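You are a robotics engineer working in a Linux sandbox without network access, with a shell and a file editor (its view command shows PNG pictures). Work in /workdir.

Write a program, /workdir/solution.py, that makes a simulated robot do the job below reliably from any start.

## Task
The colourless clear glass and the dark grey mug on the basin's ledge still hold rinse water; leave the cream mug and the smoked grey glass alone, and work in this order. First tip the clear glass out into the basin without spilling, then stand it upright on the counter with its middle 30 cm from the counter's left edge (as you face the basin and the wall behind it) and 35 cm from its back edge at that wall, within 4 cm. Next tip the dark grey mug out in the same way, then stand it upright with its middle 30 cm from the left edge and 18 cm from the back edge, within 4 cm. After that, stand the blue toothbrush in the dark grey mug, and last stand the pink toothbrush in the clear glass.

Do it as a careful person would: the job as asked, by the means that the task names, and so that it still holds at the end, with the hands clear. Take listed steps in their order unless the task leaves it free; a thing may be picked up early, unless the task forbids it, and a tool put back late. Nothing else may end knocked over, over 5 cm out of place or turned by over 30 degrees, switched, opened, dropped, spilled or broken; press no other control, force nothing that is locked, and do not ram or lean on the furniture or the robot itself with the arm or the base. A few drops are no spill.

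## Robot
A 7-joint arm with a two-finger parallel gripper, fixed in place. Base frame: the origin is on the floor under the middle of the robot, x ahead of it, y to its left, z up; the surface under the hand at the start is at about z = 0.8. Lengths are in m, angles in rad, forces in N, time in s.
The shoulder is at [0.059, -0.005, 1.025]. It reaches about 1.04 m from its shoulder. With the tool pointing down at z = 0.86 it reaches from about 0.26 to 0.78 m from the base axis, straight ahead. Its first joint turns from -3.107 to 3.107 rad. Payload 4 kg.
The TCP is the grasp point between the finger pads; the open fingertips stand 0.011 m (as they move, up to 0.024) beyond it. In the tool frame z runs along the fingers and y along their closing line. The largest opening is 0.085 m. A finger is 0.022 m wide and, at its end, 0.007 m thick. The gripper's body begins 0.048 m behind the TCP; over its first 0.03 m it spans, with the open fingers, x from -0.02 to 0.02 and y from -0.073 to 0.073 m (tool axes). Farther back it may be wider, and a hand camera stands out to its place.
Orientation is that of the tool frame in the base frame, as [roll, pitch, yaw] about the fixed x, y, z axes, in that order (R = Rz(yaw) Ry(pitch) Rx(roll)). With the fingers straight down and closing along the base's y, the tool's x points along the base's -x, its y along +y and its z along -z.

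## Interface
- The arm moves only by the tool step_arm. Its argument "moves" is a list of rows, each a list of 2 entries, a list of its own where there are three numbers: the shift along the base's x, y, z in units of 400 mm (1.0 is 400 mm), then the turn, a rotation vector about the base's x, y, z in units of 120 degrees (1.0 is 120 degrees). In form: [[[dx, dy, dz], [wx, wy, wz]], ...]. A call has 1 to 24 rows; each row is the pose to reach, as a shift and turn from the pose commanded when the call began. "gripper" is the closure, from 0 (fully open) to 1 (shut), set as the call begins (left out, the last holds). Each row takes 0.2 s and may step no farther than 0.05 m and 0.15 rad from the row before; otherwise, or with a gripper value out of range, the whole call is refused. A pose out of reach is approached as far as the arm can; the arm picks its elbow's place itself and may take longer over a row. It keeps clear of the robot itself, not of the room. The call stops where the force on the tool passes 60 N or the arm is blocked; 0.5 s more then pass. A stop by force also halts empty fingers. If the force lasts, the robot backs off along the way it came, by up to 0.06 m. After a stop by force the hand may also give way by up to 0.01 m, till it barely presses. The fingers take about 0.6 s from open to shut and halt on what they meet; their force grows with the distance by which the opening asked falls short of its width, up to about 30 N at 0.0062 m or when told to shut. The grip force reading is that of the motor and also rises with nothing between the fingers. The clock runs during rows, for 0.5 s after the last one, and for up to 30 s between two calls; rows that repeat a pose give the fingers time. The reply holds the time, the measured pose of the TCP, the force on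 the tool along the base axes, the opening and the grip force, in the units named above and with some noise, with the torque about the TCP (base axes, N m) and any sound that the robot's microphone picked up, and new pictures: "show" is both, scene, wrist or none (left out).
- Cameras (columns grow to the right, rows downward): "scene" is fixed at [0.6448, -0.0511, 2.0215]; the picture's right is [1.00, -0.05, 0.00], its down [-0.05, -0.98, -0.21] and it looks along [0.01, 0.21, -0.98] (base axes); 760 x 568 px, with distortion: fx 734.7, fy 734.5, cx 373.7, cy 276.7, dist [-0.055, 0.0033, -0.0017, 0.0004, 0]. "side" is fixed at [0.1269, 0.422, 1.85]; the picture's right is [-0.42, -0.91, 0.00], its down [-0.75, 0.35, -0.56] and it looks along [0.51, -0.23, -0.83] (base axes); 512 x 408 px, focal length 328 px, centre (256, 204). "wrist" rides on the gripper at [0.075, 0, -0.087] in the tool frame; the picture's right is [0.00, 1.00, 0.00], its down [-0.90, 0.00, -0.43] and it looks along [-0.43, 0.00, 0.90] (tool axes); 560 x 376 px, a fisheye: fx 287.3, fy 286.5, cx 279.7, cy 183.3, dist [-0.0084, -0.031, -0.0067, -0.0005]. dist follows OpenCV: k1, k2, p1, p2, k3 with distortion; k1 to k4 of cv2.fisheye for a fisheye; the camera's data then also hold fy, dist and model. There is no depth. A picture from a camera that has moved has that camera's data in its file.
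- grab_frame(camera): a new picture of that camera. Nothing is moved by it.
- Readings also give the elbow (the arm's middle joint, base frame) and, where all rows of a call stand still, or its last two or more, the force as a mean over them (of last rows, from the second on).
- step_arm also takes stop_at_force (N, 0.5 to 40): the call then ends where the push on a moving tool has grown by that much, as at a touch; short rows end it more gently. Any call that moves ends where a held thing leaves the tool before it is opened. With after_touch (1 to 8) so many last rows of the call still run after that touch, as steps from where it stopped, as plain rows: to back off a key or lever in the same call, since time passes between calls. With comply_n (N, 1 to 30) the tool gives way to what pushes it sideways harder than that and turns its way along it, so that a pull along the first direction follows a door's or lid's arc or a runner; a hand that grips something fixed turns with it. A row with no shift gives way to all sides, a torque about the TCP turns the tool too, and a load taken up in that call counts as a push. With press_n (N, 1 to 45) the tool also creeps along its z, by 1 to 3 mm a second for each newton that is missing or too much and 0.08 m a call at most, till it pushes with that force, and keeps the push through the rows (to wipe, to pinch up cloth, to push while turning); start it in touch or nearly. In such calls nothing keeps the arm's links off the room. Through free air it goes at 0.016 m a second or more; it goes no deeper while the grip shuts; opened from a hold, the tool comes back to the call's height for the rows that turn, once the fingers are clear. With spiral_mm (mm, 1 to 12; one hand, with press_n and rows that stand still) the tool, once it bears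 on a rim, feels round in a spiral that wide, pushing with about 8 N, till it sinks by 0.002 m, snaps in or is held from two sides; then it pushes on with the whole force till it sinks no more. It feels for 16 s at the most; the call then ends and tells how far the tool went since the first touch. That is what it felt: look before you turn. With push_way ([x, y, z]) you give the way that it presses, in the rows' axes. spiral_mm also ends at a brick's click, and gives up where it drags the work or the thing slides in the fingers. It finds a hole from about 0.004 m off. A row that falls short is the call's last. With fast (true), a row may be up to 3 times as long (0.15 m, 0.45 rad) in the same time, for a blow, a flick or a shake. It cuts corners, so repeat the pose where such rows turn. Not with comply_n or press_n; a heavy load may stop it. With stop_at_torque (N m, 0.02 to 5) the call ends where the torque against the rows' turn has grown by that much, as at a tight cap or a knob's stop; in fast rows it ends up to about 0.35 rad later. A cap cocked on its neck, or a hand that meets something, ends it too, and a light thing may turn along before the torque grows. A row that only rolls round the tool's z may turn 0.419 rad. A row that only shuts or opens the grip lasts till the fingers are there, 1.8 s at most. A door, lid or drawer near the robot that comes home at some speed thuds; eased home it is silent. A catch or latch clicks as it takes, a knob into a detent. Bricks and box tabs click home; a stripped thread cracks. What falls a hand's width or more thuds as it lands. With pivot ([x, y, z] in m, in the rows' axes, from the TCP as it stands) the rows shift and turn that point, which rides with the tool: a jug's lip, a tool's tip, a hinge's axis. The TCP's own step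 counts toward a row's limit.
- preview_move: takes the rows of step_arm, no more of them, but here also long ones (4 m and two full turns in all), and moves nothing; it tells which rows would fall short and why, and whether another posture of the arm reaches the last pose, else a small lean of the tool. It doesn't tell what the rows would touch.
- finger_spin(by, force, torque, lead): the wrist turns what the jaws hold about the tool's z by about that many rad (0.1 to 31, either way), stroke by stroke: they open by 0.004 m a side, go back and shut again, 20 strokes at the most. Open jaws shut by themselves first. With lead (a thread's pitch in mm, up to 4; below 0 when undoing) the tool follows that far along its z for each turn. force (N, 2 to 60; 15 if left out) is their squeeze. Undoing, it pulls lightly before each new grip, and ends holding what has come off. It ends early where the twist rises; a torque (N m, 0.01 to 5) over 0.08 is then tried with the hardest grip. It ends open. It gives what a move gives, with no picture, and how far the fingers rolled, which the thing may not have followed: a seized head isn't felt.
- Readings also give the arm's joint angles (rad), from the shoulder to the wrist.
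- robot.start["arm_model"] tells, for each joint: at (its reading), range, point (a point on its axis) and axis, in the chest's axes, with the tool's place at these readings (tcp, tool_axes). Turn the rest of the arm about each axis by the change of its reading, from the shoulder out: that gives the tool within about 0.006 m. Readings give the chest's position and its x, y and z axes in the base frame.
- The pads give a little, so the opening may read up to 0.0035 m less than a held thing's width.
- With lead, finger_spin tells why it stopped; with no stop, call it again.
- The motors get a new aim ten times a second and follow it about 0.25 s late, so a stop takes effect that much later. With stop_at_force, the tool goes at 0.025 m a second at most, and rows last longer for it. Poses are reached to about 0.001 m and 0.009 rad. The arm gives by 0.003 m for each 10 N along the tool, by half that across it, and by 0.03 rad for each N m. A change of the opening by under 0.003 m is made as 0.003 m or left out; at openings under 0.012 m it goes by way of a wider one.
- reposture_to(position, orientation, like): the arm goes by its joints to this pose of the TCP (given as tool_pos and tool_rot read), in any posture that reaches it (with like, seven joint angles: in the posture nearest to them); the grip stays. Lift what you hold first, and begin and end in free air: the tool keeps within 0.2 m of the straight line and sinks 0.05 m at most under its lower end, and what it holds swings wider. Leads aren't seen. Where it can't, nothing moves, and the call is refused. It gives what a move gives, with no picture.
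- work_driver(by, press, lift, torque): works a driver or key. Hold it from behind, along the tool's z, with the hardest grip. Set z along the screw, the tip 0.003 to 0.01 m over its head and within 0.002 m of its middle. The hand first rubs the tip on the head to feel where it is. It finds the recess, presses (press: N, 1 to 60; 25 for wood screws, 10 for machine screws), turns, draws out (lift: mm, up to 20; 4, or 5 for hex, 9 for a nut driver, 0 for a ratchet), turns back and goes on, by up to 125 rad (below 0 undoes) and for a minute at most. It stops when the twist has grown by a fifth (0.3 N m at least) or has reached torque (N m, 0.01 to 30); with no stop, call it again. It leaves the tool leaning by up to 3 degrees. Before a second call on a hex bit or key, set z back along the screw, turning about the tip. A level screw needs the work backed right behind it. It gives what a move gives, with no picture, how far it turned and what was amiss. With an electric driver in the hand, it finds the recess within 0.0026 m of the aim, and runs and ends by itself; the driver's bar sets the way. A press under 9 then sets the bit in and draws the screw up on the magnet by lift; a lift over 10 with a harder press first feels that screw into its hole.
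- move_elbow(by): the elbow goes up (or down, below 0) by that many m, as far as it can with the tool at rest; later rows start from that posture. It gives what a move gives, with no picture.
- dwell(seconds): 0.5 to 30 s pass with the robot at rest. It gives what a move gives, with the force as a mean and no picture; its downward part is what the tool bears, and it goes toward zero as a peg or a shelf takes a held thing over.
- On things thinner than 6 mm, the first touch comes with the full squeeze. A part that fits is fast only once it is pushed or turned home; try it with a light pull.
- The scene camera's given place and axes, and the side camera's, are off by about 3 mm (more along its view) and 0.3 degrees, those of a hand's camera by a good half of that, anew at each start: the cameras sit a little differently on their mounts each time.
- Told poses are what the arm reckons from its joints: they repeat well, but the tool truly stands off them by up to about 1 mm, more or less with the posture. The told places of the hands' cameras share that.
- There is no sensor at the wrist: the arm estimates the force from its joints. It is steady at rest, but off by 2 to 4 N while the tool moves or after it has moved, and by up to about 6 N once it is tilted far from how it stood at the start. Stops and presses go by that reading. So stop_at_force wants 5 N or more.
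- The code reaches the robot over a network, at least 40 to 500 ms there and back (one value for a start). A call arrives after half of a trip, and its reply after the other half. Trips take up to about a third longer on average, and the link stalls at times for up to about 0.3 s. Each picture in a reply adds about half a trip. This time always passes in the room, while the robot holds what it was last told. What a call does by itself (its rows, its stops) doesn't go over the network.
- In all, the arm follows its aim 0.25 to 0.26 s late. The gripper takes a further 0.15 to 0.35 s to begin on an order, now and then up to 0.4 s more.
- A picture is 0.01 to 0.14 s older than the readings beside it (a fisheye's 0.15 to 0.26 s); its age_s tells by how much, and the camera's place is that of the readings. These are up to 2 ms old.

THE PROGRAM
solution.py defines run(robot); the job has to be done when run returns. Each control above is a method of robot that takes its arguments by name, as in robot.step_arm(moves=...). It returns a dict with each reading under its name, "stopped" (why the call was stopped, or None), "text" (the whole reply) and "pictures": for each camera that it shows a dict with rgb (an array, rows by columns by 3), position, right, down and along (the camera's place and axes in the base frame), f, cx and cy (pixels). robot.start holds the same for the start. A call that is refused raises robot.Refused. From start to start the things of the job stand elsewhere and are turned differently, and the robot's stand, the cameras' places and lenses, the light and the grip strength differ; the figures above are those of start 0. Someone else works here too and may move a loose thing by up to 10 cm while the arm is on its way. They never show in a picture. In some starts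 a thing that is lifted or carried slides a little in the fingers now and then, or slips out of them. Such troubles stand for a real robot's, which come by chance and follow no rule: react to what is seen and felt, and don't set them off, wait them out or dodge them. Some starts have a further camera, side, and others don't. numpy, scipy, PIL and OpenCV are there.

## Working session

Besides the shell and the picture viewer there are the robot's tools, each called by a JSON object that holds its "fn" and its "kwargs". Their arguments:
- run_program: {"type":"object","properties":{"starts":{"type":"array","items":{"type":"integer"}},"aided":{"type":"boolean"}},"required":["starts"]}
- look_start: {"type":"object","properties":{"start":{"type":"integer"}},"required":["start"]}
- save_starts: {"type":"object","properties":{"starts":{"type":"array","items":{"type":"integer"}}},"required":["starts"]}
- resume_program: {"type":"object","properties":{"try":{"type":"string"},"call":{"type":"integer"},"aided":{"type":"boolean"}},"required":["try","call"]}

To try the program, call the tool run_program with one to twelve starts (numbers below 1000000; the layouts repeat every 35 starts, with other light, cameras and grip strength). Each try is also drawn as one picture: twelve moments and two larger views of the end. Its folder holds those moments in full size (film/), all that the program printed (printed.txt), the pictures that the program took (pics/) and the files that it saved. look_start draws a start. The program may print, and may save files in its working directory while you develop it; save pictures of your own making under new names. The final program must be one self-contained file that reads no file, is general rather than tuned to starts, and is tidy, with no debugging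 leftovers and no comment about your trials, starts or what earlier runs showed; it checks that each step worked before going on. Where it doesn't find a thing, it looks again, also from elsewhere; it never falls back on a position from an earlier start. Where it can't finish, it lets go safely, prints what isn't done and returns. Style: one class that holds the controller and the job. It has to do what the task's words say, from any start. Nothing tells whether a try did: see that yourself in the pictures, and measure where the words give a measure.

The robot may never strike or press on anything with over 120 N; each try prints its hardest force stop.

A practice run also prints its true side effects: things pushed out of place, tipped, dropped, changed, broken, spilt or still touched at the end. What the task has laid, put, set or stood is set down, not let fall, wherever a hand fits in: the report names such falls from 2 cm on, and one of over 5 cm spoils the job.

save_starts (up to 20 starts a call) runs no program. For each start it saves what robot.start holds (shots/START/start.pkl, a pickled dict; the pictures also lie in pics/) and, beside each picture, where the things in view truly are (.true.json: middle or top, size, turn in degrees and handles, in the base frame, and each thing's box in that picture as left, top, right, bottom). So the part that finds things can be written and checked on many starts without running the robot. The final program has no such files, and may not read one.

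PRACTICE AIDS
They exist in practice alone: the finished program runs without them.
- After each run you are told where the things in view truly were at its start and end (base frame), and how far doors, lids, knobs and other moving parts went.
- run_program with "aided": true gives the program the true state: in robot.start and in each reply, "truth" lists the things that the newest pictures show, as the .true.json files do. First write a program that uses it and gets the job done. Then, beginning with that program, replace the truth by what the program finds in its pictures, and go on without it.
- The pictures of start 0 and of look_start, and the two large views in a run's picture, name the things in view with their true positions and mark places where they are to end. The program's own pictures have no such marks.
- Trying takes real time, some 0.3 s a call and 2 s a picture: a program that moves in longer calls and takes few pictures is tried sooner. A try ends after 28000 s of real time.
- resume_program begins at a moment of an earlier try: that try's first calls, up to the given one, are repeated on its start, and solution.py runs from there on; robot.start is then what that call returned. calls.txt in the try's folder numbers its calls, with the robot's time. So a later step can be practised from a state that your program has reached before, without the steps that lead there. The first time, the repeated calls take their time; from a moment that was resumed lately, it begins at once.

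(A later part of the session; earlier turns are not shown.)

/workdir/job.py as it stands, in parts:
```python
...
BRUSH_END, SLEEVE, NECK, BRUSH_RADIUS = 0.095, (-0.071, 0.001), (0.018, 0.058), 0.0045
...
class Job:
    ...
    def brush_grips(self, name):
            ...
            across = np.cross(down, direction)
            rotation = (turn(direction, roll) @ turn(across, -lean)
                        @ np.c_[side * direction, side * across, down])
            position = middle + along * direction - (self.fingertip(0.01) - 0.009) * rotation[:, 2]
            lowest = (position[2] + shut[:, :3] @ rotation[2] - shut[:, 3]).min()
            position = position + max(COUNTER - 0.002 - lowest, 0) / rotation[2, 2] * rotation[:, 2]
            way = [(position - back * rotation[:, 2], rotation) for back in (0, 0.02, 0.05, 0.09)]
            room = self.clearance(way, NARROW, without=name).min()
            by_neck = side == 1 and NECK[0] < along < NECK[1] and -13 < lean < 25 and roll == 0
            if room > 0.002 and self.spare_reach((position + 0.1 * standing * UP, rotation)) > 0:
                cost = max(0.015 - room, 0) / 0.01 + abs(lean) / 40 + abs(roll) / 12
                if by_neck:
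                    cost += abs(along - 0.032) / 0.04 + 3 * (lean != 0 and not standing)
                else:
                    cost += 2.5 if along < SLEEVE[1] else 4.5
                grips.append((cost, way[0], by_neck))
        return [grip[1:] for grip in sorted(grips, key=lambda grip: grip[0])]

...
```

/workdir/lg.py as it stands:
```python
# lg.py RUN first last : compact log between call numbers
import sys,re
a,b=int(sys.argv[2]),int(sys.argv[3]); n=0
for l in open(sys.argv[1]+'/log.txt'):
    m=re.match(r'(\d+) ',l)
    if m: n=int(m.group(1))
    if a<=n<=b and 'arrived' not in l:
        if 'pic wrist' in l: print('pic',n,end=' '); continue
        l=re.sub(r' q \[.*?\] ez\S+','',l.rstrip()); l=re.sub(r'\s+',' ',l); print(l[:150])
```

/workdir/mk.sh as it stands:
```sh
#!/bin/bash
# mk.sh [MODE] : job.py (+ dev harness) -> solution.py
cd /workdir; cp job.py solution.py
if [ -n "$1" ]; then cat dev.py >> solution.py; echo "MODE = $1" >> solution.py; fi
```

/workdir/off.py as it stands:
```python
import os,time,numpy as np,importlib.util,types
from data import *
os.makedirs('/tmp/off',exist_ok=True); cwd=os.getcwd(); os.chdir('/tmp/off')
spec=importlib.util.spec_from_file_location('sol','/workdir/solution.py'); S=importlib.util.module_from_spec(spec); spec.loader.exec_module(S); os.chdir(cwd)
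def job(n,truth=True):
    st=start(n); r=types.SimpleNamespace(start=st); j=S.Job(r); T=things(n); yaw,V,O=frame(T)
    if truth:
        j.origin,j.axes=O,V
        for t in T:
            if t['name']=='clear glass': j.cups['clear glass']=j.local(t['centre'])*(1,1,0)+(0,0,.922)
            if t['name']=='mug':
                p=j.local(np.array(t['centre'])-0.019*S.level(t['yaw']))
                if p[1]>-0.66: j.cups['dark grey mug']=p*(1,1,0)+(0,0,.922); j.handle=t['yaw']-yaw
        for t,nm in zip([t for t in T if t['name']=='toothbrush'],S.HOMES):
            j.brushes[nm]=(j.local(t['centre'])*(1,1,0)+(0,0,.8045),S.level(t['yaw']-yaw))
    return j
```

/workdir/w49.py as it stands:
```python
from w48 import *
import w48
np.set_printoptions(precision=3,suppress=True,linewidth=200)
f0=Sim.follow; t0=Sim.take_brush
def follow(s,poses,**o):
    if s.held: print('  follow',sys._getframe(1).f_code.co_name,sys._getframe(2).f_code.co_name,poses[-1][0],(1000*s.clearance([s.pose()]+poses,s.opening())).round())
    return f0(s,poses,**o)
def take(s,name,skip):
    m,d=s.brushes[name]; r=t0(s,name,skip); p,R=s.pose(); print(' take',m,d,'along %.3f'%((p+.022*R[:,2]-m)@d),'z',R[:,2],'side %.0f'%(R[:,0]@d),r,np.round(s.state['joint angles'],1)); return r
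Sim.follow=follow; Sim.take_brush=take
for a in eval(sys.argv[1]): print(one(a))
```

```bash
cd /workdir && python lg.py runs/031_start17 125 185; echo =====; python lg.py runs/031_start106 172 215; echo ====; python lg.py runs/031_start3 155 182
```

```text
125 find_brush/look_at/glide t286 [-0.51 -0.388 0.999] F [ 0 0 -1] w85.3
pic 127  BRUSH blue 2 NONE []
128 find_brush/look_at t292 [-0.545 -0.402 0.942] F [0 0 0] w85.3
129 find_brush/look_at t296 [-0.522 -0.38 0.952] F [ 0 -1 -1] w85.3
pic 131 132 find_brush/look_at/glide t301 [-0.48 -0.29 0.953] F [0 0 0] w85.3
pic 134  BRUSH blue 2 [-0.384 -0.404 0.804] [-0.99 0.1 0. ] err [-1. -1. -4.] dir [-0.01 -0.03 -0.1 ] tilt 0 [0.22, 0.98]
135 take_brush/grip t305 [-0.48 -0.29 0.953] F [0 0 0] w27.9
136 take_brush t319 [-0.473 -0.395 0.966] F [ 0 1 -1] w27.9
137 take_brush/glide t321 [-0.461 -0.396 0.879] F [-1 0 1] w27.9
pic 139 140 take_brush/glide t325 [-0.449 -0.397 0.852] F [-1 1 0] w27.9
141 take_brush/glide t328 [-0.436 -0.399 0.826] F [-2 0 4] w27.9
142 take_brush/grip t330 [-0.436 -0.399 0.827] F [ 0 -1 6] w9.3
143 put_brush_in/lift_brush t332 [-0.437 -0.382 0.88 ] F [-1 -1 0] w9.3
144 put_brush_in/lift_brush t335 [-0.437 -0.353 0.979] F [0 0 0] w9.3
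145 put_brush_in t339 [-0.471 -0.346 1.089] F [ 0 -1 0] w9.3
146 put_brush_in t342 [-0.51 -0.321 1.046] F [ 0 -1 -1] w9.3
147 put_brush_in t346 [-0.577 -0.303 0.881] F [ 0 -1 -1] w9.3
 SWING True 4 put_brush_in [-0.577 -0.303 0.88 ] [ 53 65 92 108 71 73 109 103 70]
148 put_brush_in t348 [-0.463 -0.282 0.931] F [ 2 -3 7] w0.0 ['stopped: the held thing left the tool; the commanded pose is now the measured one']
 SWING False 1 put_brush_in [-0.299 -0.282 1.069] [52 50 51 43 44 49 49 45 43]
149 rise/shift/glide t350 [-0.461 -0.279 1.008] F [ 0 -1 0] w0.0
153 find_brush/look_at t359 [-0.481 -0.316 1.003] F [0 0 2] w0.0
154 find_brush/look_at t362 [-0.538 -0.385 0.994] F [0 0 2] w0.0
pic 156 157 find_brush/look_at/glide t366 [-0.589 -0.299 0.994] F [0 0 0] w0.0
pic 159  BRUSH blue 2 NONE [0.0, 0.0]
160 find_brush/look_at t374 [-0.706 -0.346 1.027] F [0 0 0] w0.0
pic 162 163 find_brush/look_at/glide t378 [-0.696 -0.246 1.027] F [0 0 0] w0.0
pic 165  BRUSH blue 2 [-0.53 -0.298 0.804] [0.94 0.34 0. ] err [ 0. 2. -4.] dir [-0. 0.03 -0.1 ] tilt 11 [1.09, 0.51]
166 take_brush/grip t383 [-0.696 -0.246 1.027] F [-1 -1 0] w27.9
167 take_brush t386 [-0.61 -0.259 0.997] F [-1 0 0] w27.9
168 take_brush t390 [-0.5 -0.287 0.973] F [0 0 1] w27.9
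169 take_brush/glide t392 [-0.5 -0.289 0.883] F [ 0 -1 1] w27.9
pic 171 172 take_brush/glide t396 [-0.5 -0.287 0.852] F [-1 0 1] w27.9
173 take_brush/glide t399 [-0.499 -0.287 0.824] F [ 0 -1 1] w27.9
174 take_brush/grip t400 [-0.499 -0.287 0.824] F [-1 0 2] w9.6
175 put_brush_in/lift_brush t402 [-0.5 -0.287 0.879] F [ 1 0 -1] w9.3
176 put_brush_in t405 [-0.578 -0.302 0.88 ] F [0 0 1] w9.3
177 put_brush_in t408 [-0.309 -0.286 1.054] F [0 1 2] w9.3
pic 179  HELD [-2. 1. -4.] [-0.01 -0. -0.17]
pic 181  HELD [-2. 1. -4.] [-0.01 -0. -0.17]
 CUP mug put_brush_in 1 [-0.177 -0.302 0.8 ] err 2 | fits 0.91@2 0.32@69 0.31@55
182 put_brush_in/glide t415 [-0.143 -0.29 1.046] F [1 0 2] w9.3
pic 184  HELD [-2. 1. -3.] [-0.01 0.02 -0.16]
 MOVED? 0.22@107 0.21@110 0.20@91
=====
pic 173 174 take_brush/glide t336 [-0.57 -0.391 0.853] F [ 0 -2 2] w27.5
175 take_brush/glide t338 [-0.569 -0.391 0.824] F [ 0 -1 5] w27.5
176 take_brush/grip t340 [-0.569 -0.391 0.824] F [1 0 5] w9.6
177 put_brush_in/lift_brush t342 [-0.569 -0.392 0.879] F [ 0 -2 1] w9.6
178 put_brush_in t345 [-0.577 -0.305 0.88 ] F [ 0 -2 1] w9.6
179 put_brush_in t348 [-0.488 -0.299 1.054] F [ 0 -2 0] w9.6
pic 181  HELD [ 1. 1. -4.] [-0.01 0.01 -0.11]
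pic 183  HELD [ 1. 1. -4.] [-0.01 0.01 -0.11]
 CUP glass put_brush_in 1 [-0.303 -0.268 0.8 ] err 3 | fits 0.65@3 0.44@10 0.35@9 rival 0.27
184 put_brush_back/shift/glide t352 [-0.487 -0.299 1.061] F [ 1 -2 0] w9.6
185 let_go/let_go/put_brush_back t355 [-0.607 -0.2 0.86 ] F [-1 -2 0] w9.6
186 lay_brush_down/touch_down/glide t358 [-0.607 -0.2 0.824] F [ 1 -1 1] w9.6
187 put_brush_back/lay_brush_down/grip t360 [-0.607 -0.2 0.824] F [ 0 -1 1] w28.4
188 rise/shift/glide t362 [-0.607 -0.2 1.013] F [ 0 -1 1] w28.4
189 settle_cup/find_cup/look_at t365 [-0.488 -0.259 0.959] F [ 1 -2 1] w28.4
190 settle_cup/find_cup/look_at t368 [-0.42 -0.366 0.962] F [ 0 -2 0] w28.4
pic 192 193 find_cup/look_at/glide t371 [-0.454 -0.295 0.96 ] F [ 0 -4 1] w28.4
pic 195  CUP glass find_cup 2 [-0.304 -0.268 0.8 ] err 3 | fits 0.62@3 0.34@60 0.30@72
196 settle_cup/take_cup/grip t375 [-0.454 -0.295 0.96 ] F [ 1 -4 1] w85.3
197 settle_cup/take_cup t377 [-0.42 -0.308 0.978] F [ 0 -3 0] w85.3
198 settle_cup/take_cup t379 [-0.408 -0.314 1.009] F [-1 -2 1] w85.3
199 settle_cup/take_cup/glide t380 [-0.389 -0.306 0.969] F [ 0 -3 2] w85.3
pic 201  CUP glass take_cup 1 [-0.303 -0.268 0.8 ] err 3 | fits 0.66@3 0.42@100 0.39@61
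202 settle_cup/take_cup/glide t383 [-0.351 -0.29 0.929] F [ 1 -2 1] w85.3
pic 204  CUP glass take_cup 1 [-0.304 -0.27 0.8 ] err 1 | fits 0.76@1 0.41@24 0.39@56
205 settle_cup/take_cup/glide t391 [-0.307 -0.27 0.838] F [ 0 -2 1] w85.3
206 settle_cup/take_cup/grip t393 [-0.306 -0.27 0.84 ] F [-1 -2 4] w68.7
207 lift_cup/carry/glide t396 [-0.307 -0.271 1.001] F [ 1 -3 -1] w68.7
208 settle_cup/stand_cup t397 [-0.357 -0.307 1.016] F [ 0 -2 -1] w68.7
209 stand_cup/carry/glide t398 [-0.356 -0.307 1.016] F [ 0 -2 -1] w68.7
210 stand_cup/carry/glide t401 [-0.356 -0.307 0.865] F [ 0 -2 -1] w68.7
211 stand_cup/touch_down/glide t404 [-0.356 -0.307 0.84 ] F [ 0 -4 2] w68.7 ['stopped in row 12: the force on the tool changed by as much as was asked
212 settle_cup/stand_cup/grip t405 [-0.356 -0.307 0.839] F [ 0 -4 2] w84.7
213 stand_cup/shift/glide t409 [-0.441 -0.339 0.97 ] F [ 0 -3 1] w84.7
214 settle_cup/find_cup/look_at t412 [-0.429 -0.353 0.954] F [-1 -2 1] w84.7
215 settle_cup/find_cup/look_at t414 [-0.453 -0.394 0.981] F [ 1 -1 1] w84.7
====
155 move_brush_clear/lay_brush_down/grip t276 [-0.658 -0.565 0.824] F [ 1 -1 1] w27.6
156 rise/shift/glide t278 [-0.658 -0.565 1.012] F [ 1 -1 0] w27.6
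157 find_brush/look_at t280 [-0.648 -0.609 1.029] F [0 0 0] w28.1
pic 159 160 find_brush/look_at/glide t282 [-0.668 -0.511 1.029] F [ 1 -3 1] w28.1
pic 162  BRUSH blue 2 [-0.629 -0.554 0.804] [0.95 0.31 0. ] err [-0. 1. -4.] dir [ 0. 0. -0.1] tilt 0 [1.04, 0.0]
163 take_brush/grip t285 [-0.668 -0.512 1.029] F [ 1 -3 1] w28.1
164 take_brush t286 [-0.598 -0.544 0.973] F [-1 0 1] w28.1
165 take_brush/glide t288 [-0.6 -0.544 0.883] F [1 0 1] w27.6
pic 167 168 take_brush/glide t290 [-0.599 -0.543 0.853] F [1 0 1] w27.6
169 take_brush/glide t293 [-0.599 -0.544 0.824] F [ 1 -1 1] w28.1
170 take_brush/grip t294 [-0.599 -0.544 0.824] F [2 0 2] w0.0
171 take_brush/grip t295 [-0.599 -0.544 0.824] F [0 0 1] w28.1
172 rise/shift/glide t297 [-0.599 -0.544 1.012] F [ 2 -1 0] w28.1
173 find_brush/look_at t299 [-0.647 -0.605 1.018] F [ 1 0 -2] w28.1
pic 175 176 find_brush/look_at/glide t302 [-0.667 -0.507 1.019] F [ 1 -1 0] w28.1
pic 178  BRUSH blue 2 [-0.682 -0.628 0.804] [0.95 0.3 0. ] err [ 0. 1. -4.] dir [ 0. 0.01 -0.11] tilt 11 [0.95, 0.0]
179 take_brush/grip t304 [-0.667 -0.507 1.019] F [ 1 -1 0] w28.1
180 take_brush t306 [-0.652 -0.619 0.973] F [ 0 -1 0] w28.1
181 take_brush/glide t308 [-0.652 -0.618 0.882] F [ 2 0 -1] w28.1
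```

View /workdir/runs/031_start17/film.png

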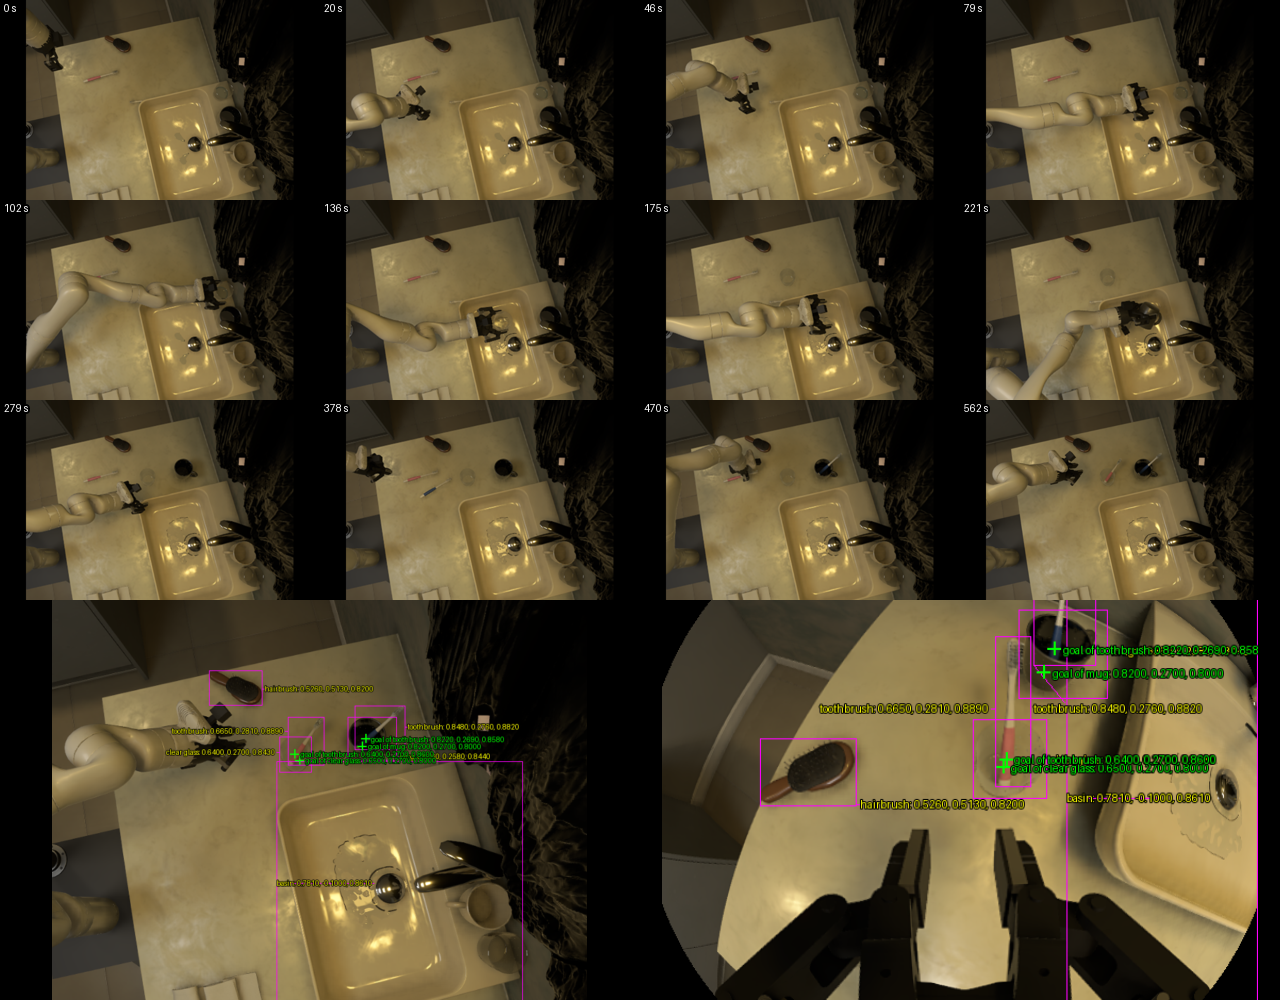

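```bash
cd /workdir && cp job.py job_run031.py && python - <<'E'
s=open('job.py').read()
def rep(a,b):
    global s
    assert s.count(a)==1,(s.count(a),a); s=s.replace(a,b)
rep('''            by_neck = side == 1 and NECK[0] < along < NECK[1] and -13 < lean < 25 and roll == 0
''','''            by_neck = (side == 1 and NECK[0] < along < NECK[1] and roll == 0
                       and (-13 < lean < 25 if standing else lean == 0))
''')
rep('''                cost = max(0.015 - room, 0) / 0.01 + abs(lean) / 40 + abs(roll) / 12
                if by_neck:
                    cost += abs(along - 0.032) / 0.04 + 3 * (lean != 0 and not standing)
                else:
                    cost += 2.5 if along < SLEEVE[1] else 4.5
''','''                cost = (max(0.015 - room, 0) / 0.01 + abs(lean) / 40 + abs(roll) / 12
                        + (abs(along - 0.032) / 0.04 if by_neck else 2.5 + (along > SLEEVE[1])))
''')
open('job.py','w').write(s)
E
./mk.sh; python w49.py "[(17,0,S.BLUE),(3,3,S.BLUE),(1,0,S.BLUE)]" | cut -c1-190; OMP_NUM_THREADS=1 timeout 560 python w48.py 0 6
```

```text
 take [-0.383 -0.403  0.804] [-0.993  0.122  0.   ] along 0.075 z [ 0.206 -0.025 -0.978] side 1 False [0.4 0.6 0.  1.8 0.2 0.5 2.4]
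  follow glide shift [-0.592 -0.393  0.836] [14. 13. 12. 12. 12. 12. 12. 12. 12. 12. 12. 12. 14. 19.]
 take [-0.513 -0.403  0.805] [-0.993  0.122 -0.   ] along 0.032 z [ 0.  0. -1.] side 1 True [0.4 0.6 0.  1.9 0.  0.7 2.6]
  follow lift_brush lift_brush [-0.556 -0.387  0.878] [21. 22. 24. 25. 27. 28.]
  follow lift_brush lift_brush [-0.535 -0.366  0.978] [28. 28. 27. 26. 26. 26. 26. 31. 38. 47.]
((17, 0, 'blue toothbrush'), True, 'clear L55 L100 AT', 12)
 take [-0.33  -0.326  0.804] [0.814 0.581 0.   ] along 0.075 z [ 0.169  0.121 -0.978] side 1 False [ 0.4  1.1  0.   0.7 -0.   1.1  0.2]
  follow glide shift [-0.248 -0.328  0.836] [ 8.  7.  6. 16. 19. 13.  8.  2.]
 take [-0.305 -0.369  0.805] [ 0.814  0.581 -0.   ] along 0.076 z [ 0.169  0.121 -0.978] side 1 False [ 0.4  1.1  0.   0.7 -0.1  1.1  0.3]
  follow glide shift [-0.26  -0.279  0.836] [ 4.  3.  2.  5.  8. 11.  9.  8.]
 take [-0.318 -0.321  0.805] [ 0.814  0.581 -0.   ] along 0.056 z [ 0.169  0.121 -0.978] side 1 False [ 0.4  1.1  0.   0.8 -0.   1.1  0.2]
  follow glide shift [-0.264 -0.339  0.836] [10. 10.  9. 16. 13.  8.  5.  2.]
 take [-0.305 -0.369  0.805] [ 0.814  0.581 -0.   ] along 0.076 z [ 0.169  0.121 -0.978] side 1 False [ 0.4  1.1  0.   0.7 -0.1  1.1  0.3]
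  follow glide shift [-0.26  -0.279  0.836] [ 4.  3.  2.  5.  8. 11.  9.  8.]
 take [-0.318 -0.321  0.805] [ 0.814  0.581 -0.   ] along 0.056 z [ 0.169  0.121 -0.978] side 1 False [ 0.4  1.1  0.   0.8 -0.   1.1  0.2]
  follow glide shift [-0.264 -0.339  0.836] [10. 10.  9. 16. 13.  8.  5.  2.]
((3, 3, 'blue toothbrush'), False, 'clear noIK clear noIK clear clear noIK clear', 2)
 take [-0.397 -0.36   0.804] [-1.     0.017  0.   ] along 0.055 z [ 0.  0. -1.] side 1 True [ 0.4  0.8  0.   1.5 -0.   0.9  2.7]
  follow lift_brush lift_brush [-0.464 -0.371  0.878] [24. 22. 21. 20. 23. 28.]
  follow lift_brush lift_brush [-0.464 -0.371  0.978] [28. 30. 28. 29. 33. 39. 38. 40. 45. 51.]
((1, 0, 'blue toothbrush'), True, 'L55 L100 AT', 20)
[('L55 AT', 335), ('clear L55 AT', 48), ('L55 L100 AT', 15), ('straight noIK L55 AT', 5), ('clear noIK L55 AT', 4), ('clear L55 L100 AT', 3), ('clear OVER L55 AT', 2), ('clear noIK noIK clear L55 AT', 1), ('clear noIK noIK noIK L55 AT', 1), ('clear noIK noIK L55 AT', 1), ('clear noIK clear noIK clear clear noIK clear', 1), ('straight noIK clear noIK straight noIK clear noIK noIK noIK clear noIK straight there is no room for the hand at the blue toothbrush', 1), ('straight noIK L55 L100 noIK straight AT', 1), ('there is no room for the hand at the blue toothbrush', 1), ('L55 L100 noIK straight AT', 1)]
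((3, 0, 'blue toothbrush'), True, 'clear noIK noIK clear L55 AT', 2)
((18, 0, 'blue toothbrush'), True, 'clear L55 AT', -10)
((33, 0, 'blue toothbrush'), True, 'clear L55 AT', -10)
((12, 1, 'blue toothbrush'), True, 'clear L55 AT', 1)
((11, 2, 'blue toothbrush'), True, 'clear L55 AT', 2)
((1, 3, 'blue toothbrush'), True, 'clear L55 AT', -4)
((3, 3, 'blue toothbrush'), False, 'clear noIK clear noIK clear clear noIK clear', 2)
((29, 3, 'blue toothbrush'), True, 'clear L55 AT', 1)
((3, 4, 'blue toothbrush'), False, 'straight noIK clear noIK straight noIK clear noIK noIK noIK clear noIK straight there is no room for the hand at the blue toothbrush', -4)
((17, 4, 'blue toothbrush'), True, 'clear OVER L55 AT', 2)
((26, 4, 'blue toothbrush'), True, 'clear L55 AT', 2)
((3, 5, 'blue toothbrush'), False, 'there is no room for the hand at the blue toothbrush', 1000)
((21, 5, 'blue toothbrush'), True, 'clear noIK L55 AT', -1)
```

```bash
cd /workdir && ls && wc job.py solution.py && diff job.py job_run031.py; cat mk.sh
```

```text
an.sh
b1.py
bset.py
cam.py
data.py
dev.py
ds.py
e1.py
e2.py
endv.py
exp1.py
exp2.py
explib.py
fin.py
held.pkl
job.py
job_ctx3.py
job_ctx4.py
job_ctx5.py
job_ctx6.py
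job_run021.py
job_run031.py
kin.py
lay.py
lg.py
lg.sh
mk.sh
mkres.py
mont.py
off.py
pics
pv.py
runs
shots
sm.sh
solution.py
start0
t1.py
t2.py
t3.py
v
vis.py
vis_stub.py
w1.py
w10.py
w11.py
w12.py
w13.py
w14.py
w15.py
w16.py
w17.py
w18.py
w19.py
w2.py
w20.py
w21.py
w22.py
w23.py
w24.py
w25.py
w26.py
w3.py
w30.py
w31.py
w32.py
w33.py
w34.py
w35.py
w36.py
w36b.py
w37.py
w38.py
w4.py
w40.py
w41.py
w42.py
w43.py
w44.py
w45.py
w46.py
w47.py
w48.py
w49.py
w5.py
w50.py
w6.py
w7.py
w8.py
w9.py
wseq.py
  1228   7767  65960 job.py
  1228   7767  65960 solution.py
  2456  15534 131920 total
1016,1017c1016
<             by_neck = (side == 1 and NECK[0] < along < NECK[1] and roll == 0
<                        and (-13 < lean < 25 if standing else lean == 0))
---
>             by_neck = side == 1 and NECK[0] < along < NECK[1] and -13 < lean < 25 and roll == 0
1019,1020c1018,1022
<                 cost = (max(0.015 - room, 0) / 0.01 + abs(lean) / 40 + abs(roll) / 12
<                         + (abs(along - 0.032) / 0.04 if by_neck else 2.5 + (along > SLEEVE[1])))
---
>                 cost = max(0.015 - room, 0) / 0.01 + abs(lean) / 40 + abs(roll) / 12
>                 if by_neck:
>                     cost += abs(along - 0.032) / 0.04 + 3 * (lean != 0 and not standing)
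>                 else:
>                     cost += 2.5 if along < SLEEVE[1] else 4.5
#!/bin/bash
# mk.sh [MODE] : job.py (+ dev harness) -> solution.py
cd /workdir; cp job.py solution.py
if [ -n "$1" ]; then cat dev.py >> solution.py; echo "MODE = $1" >> solution.py; fi
```

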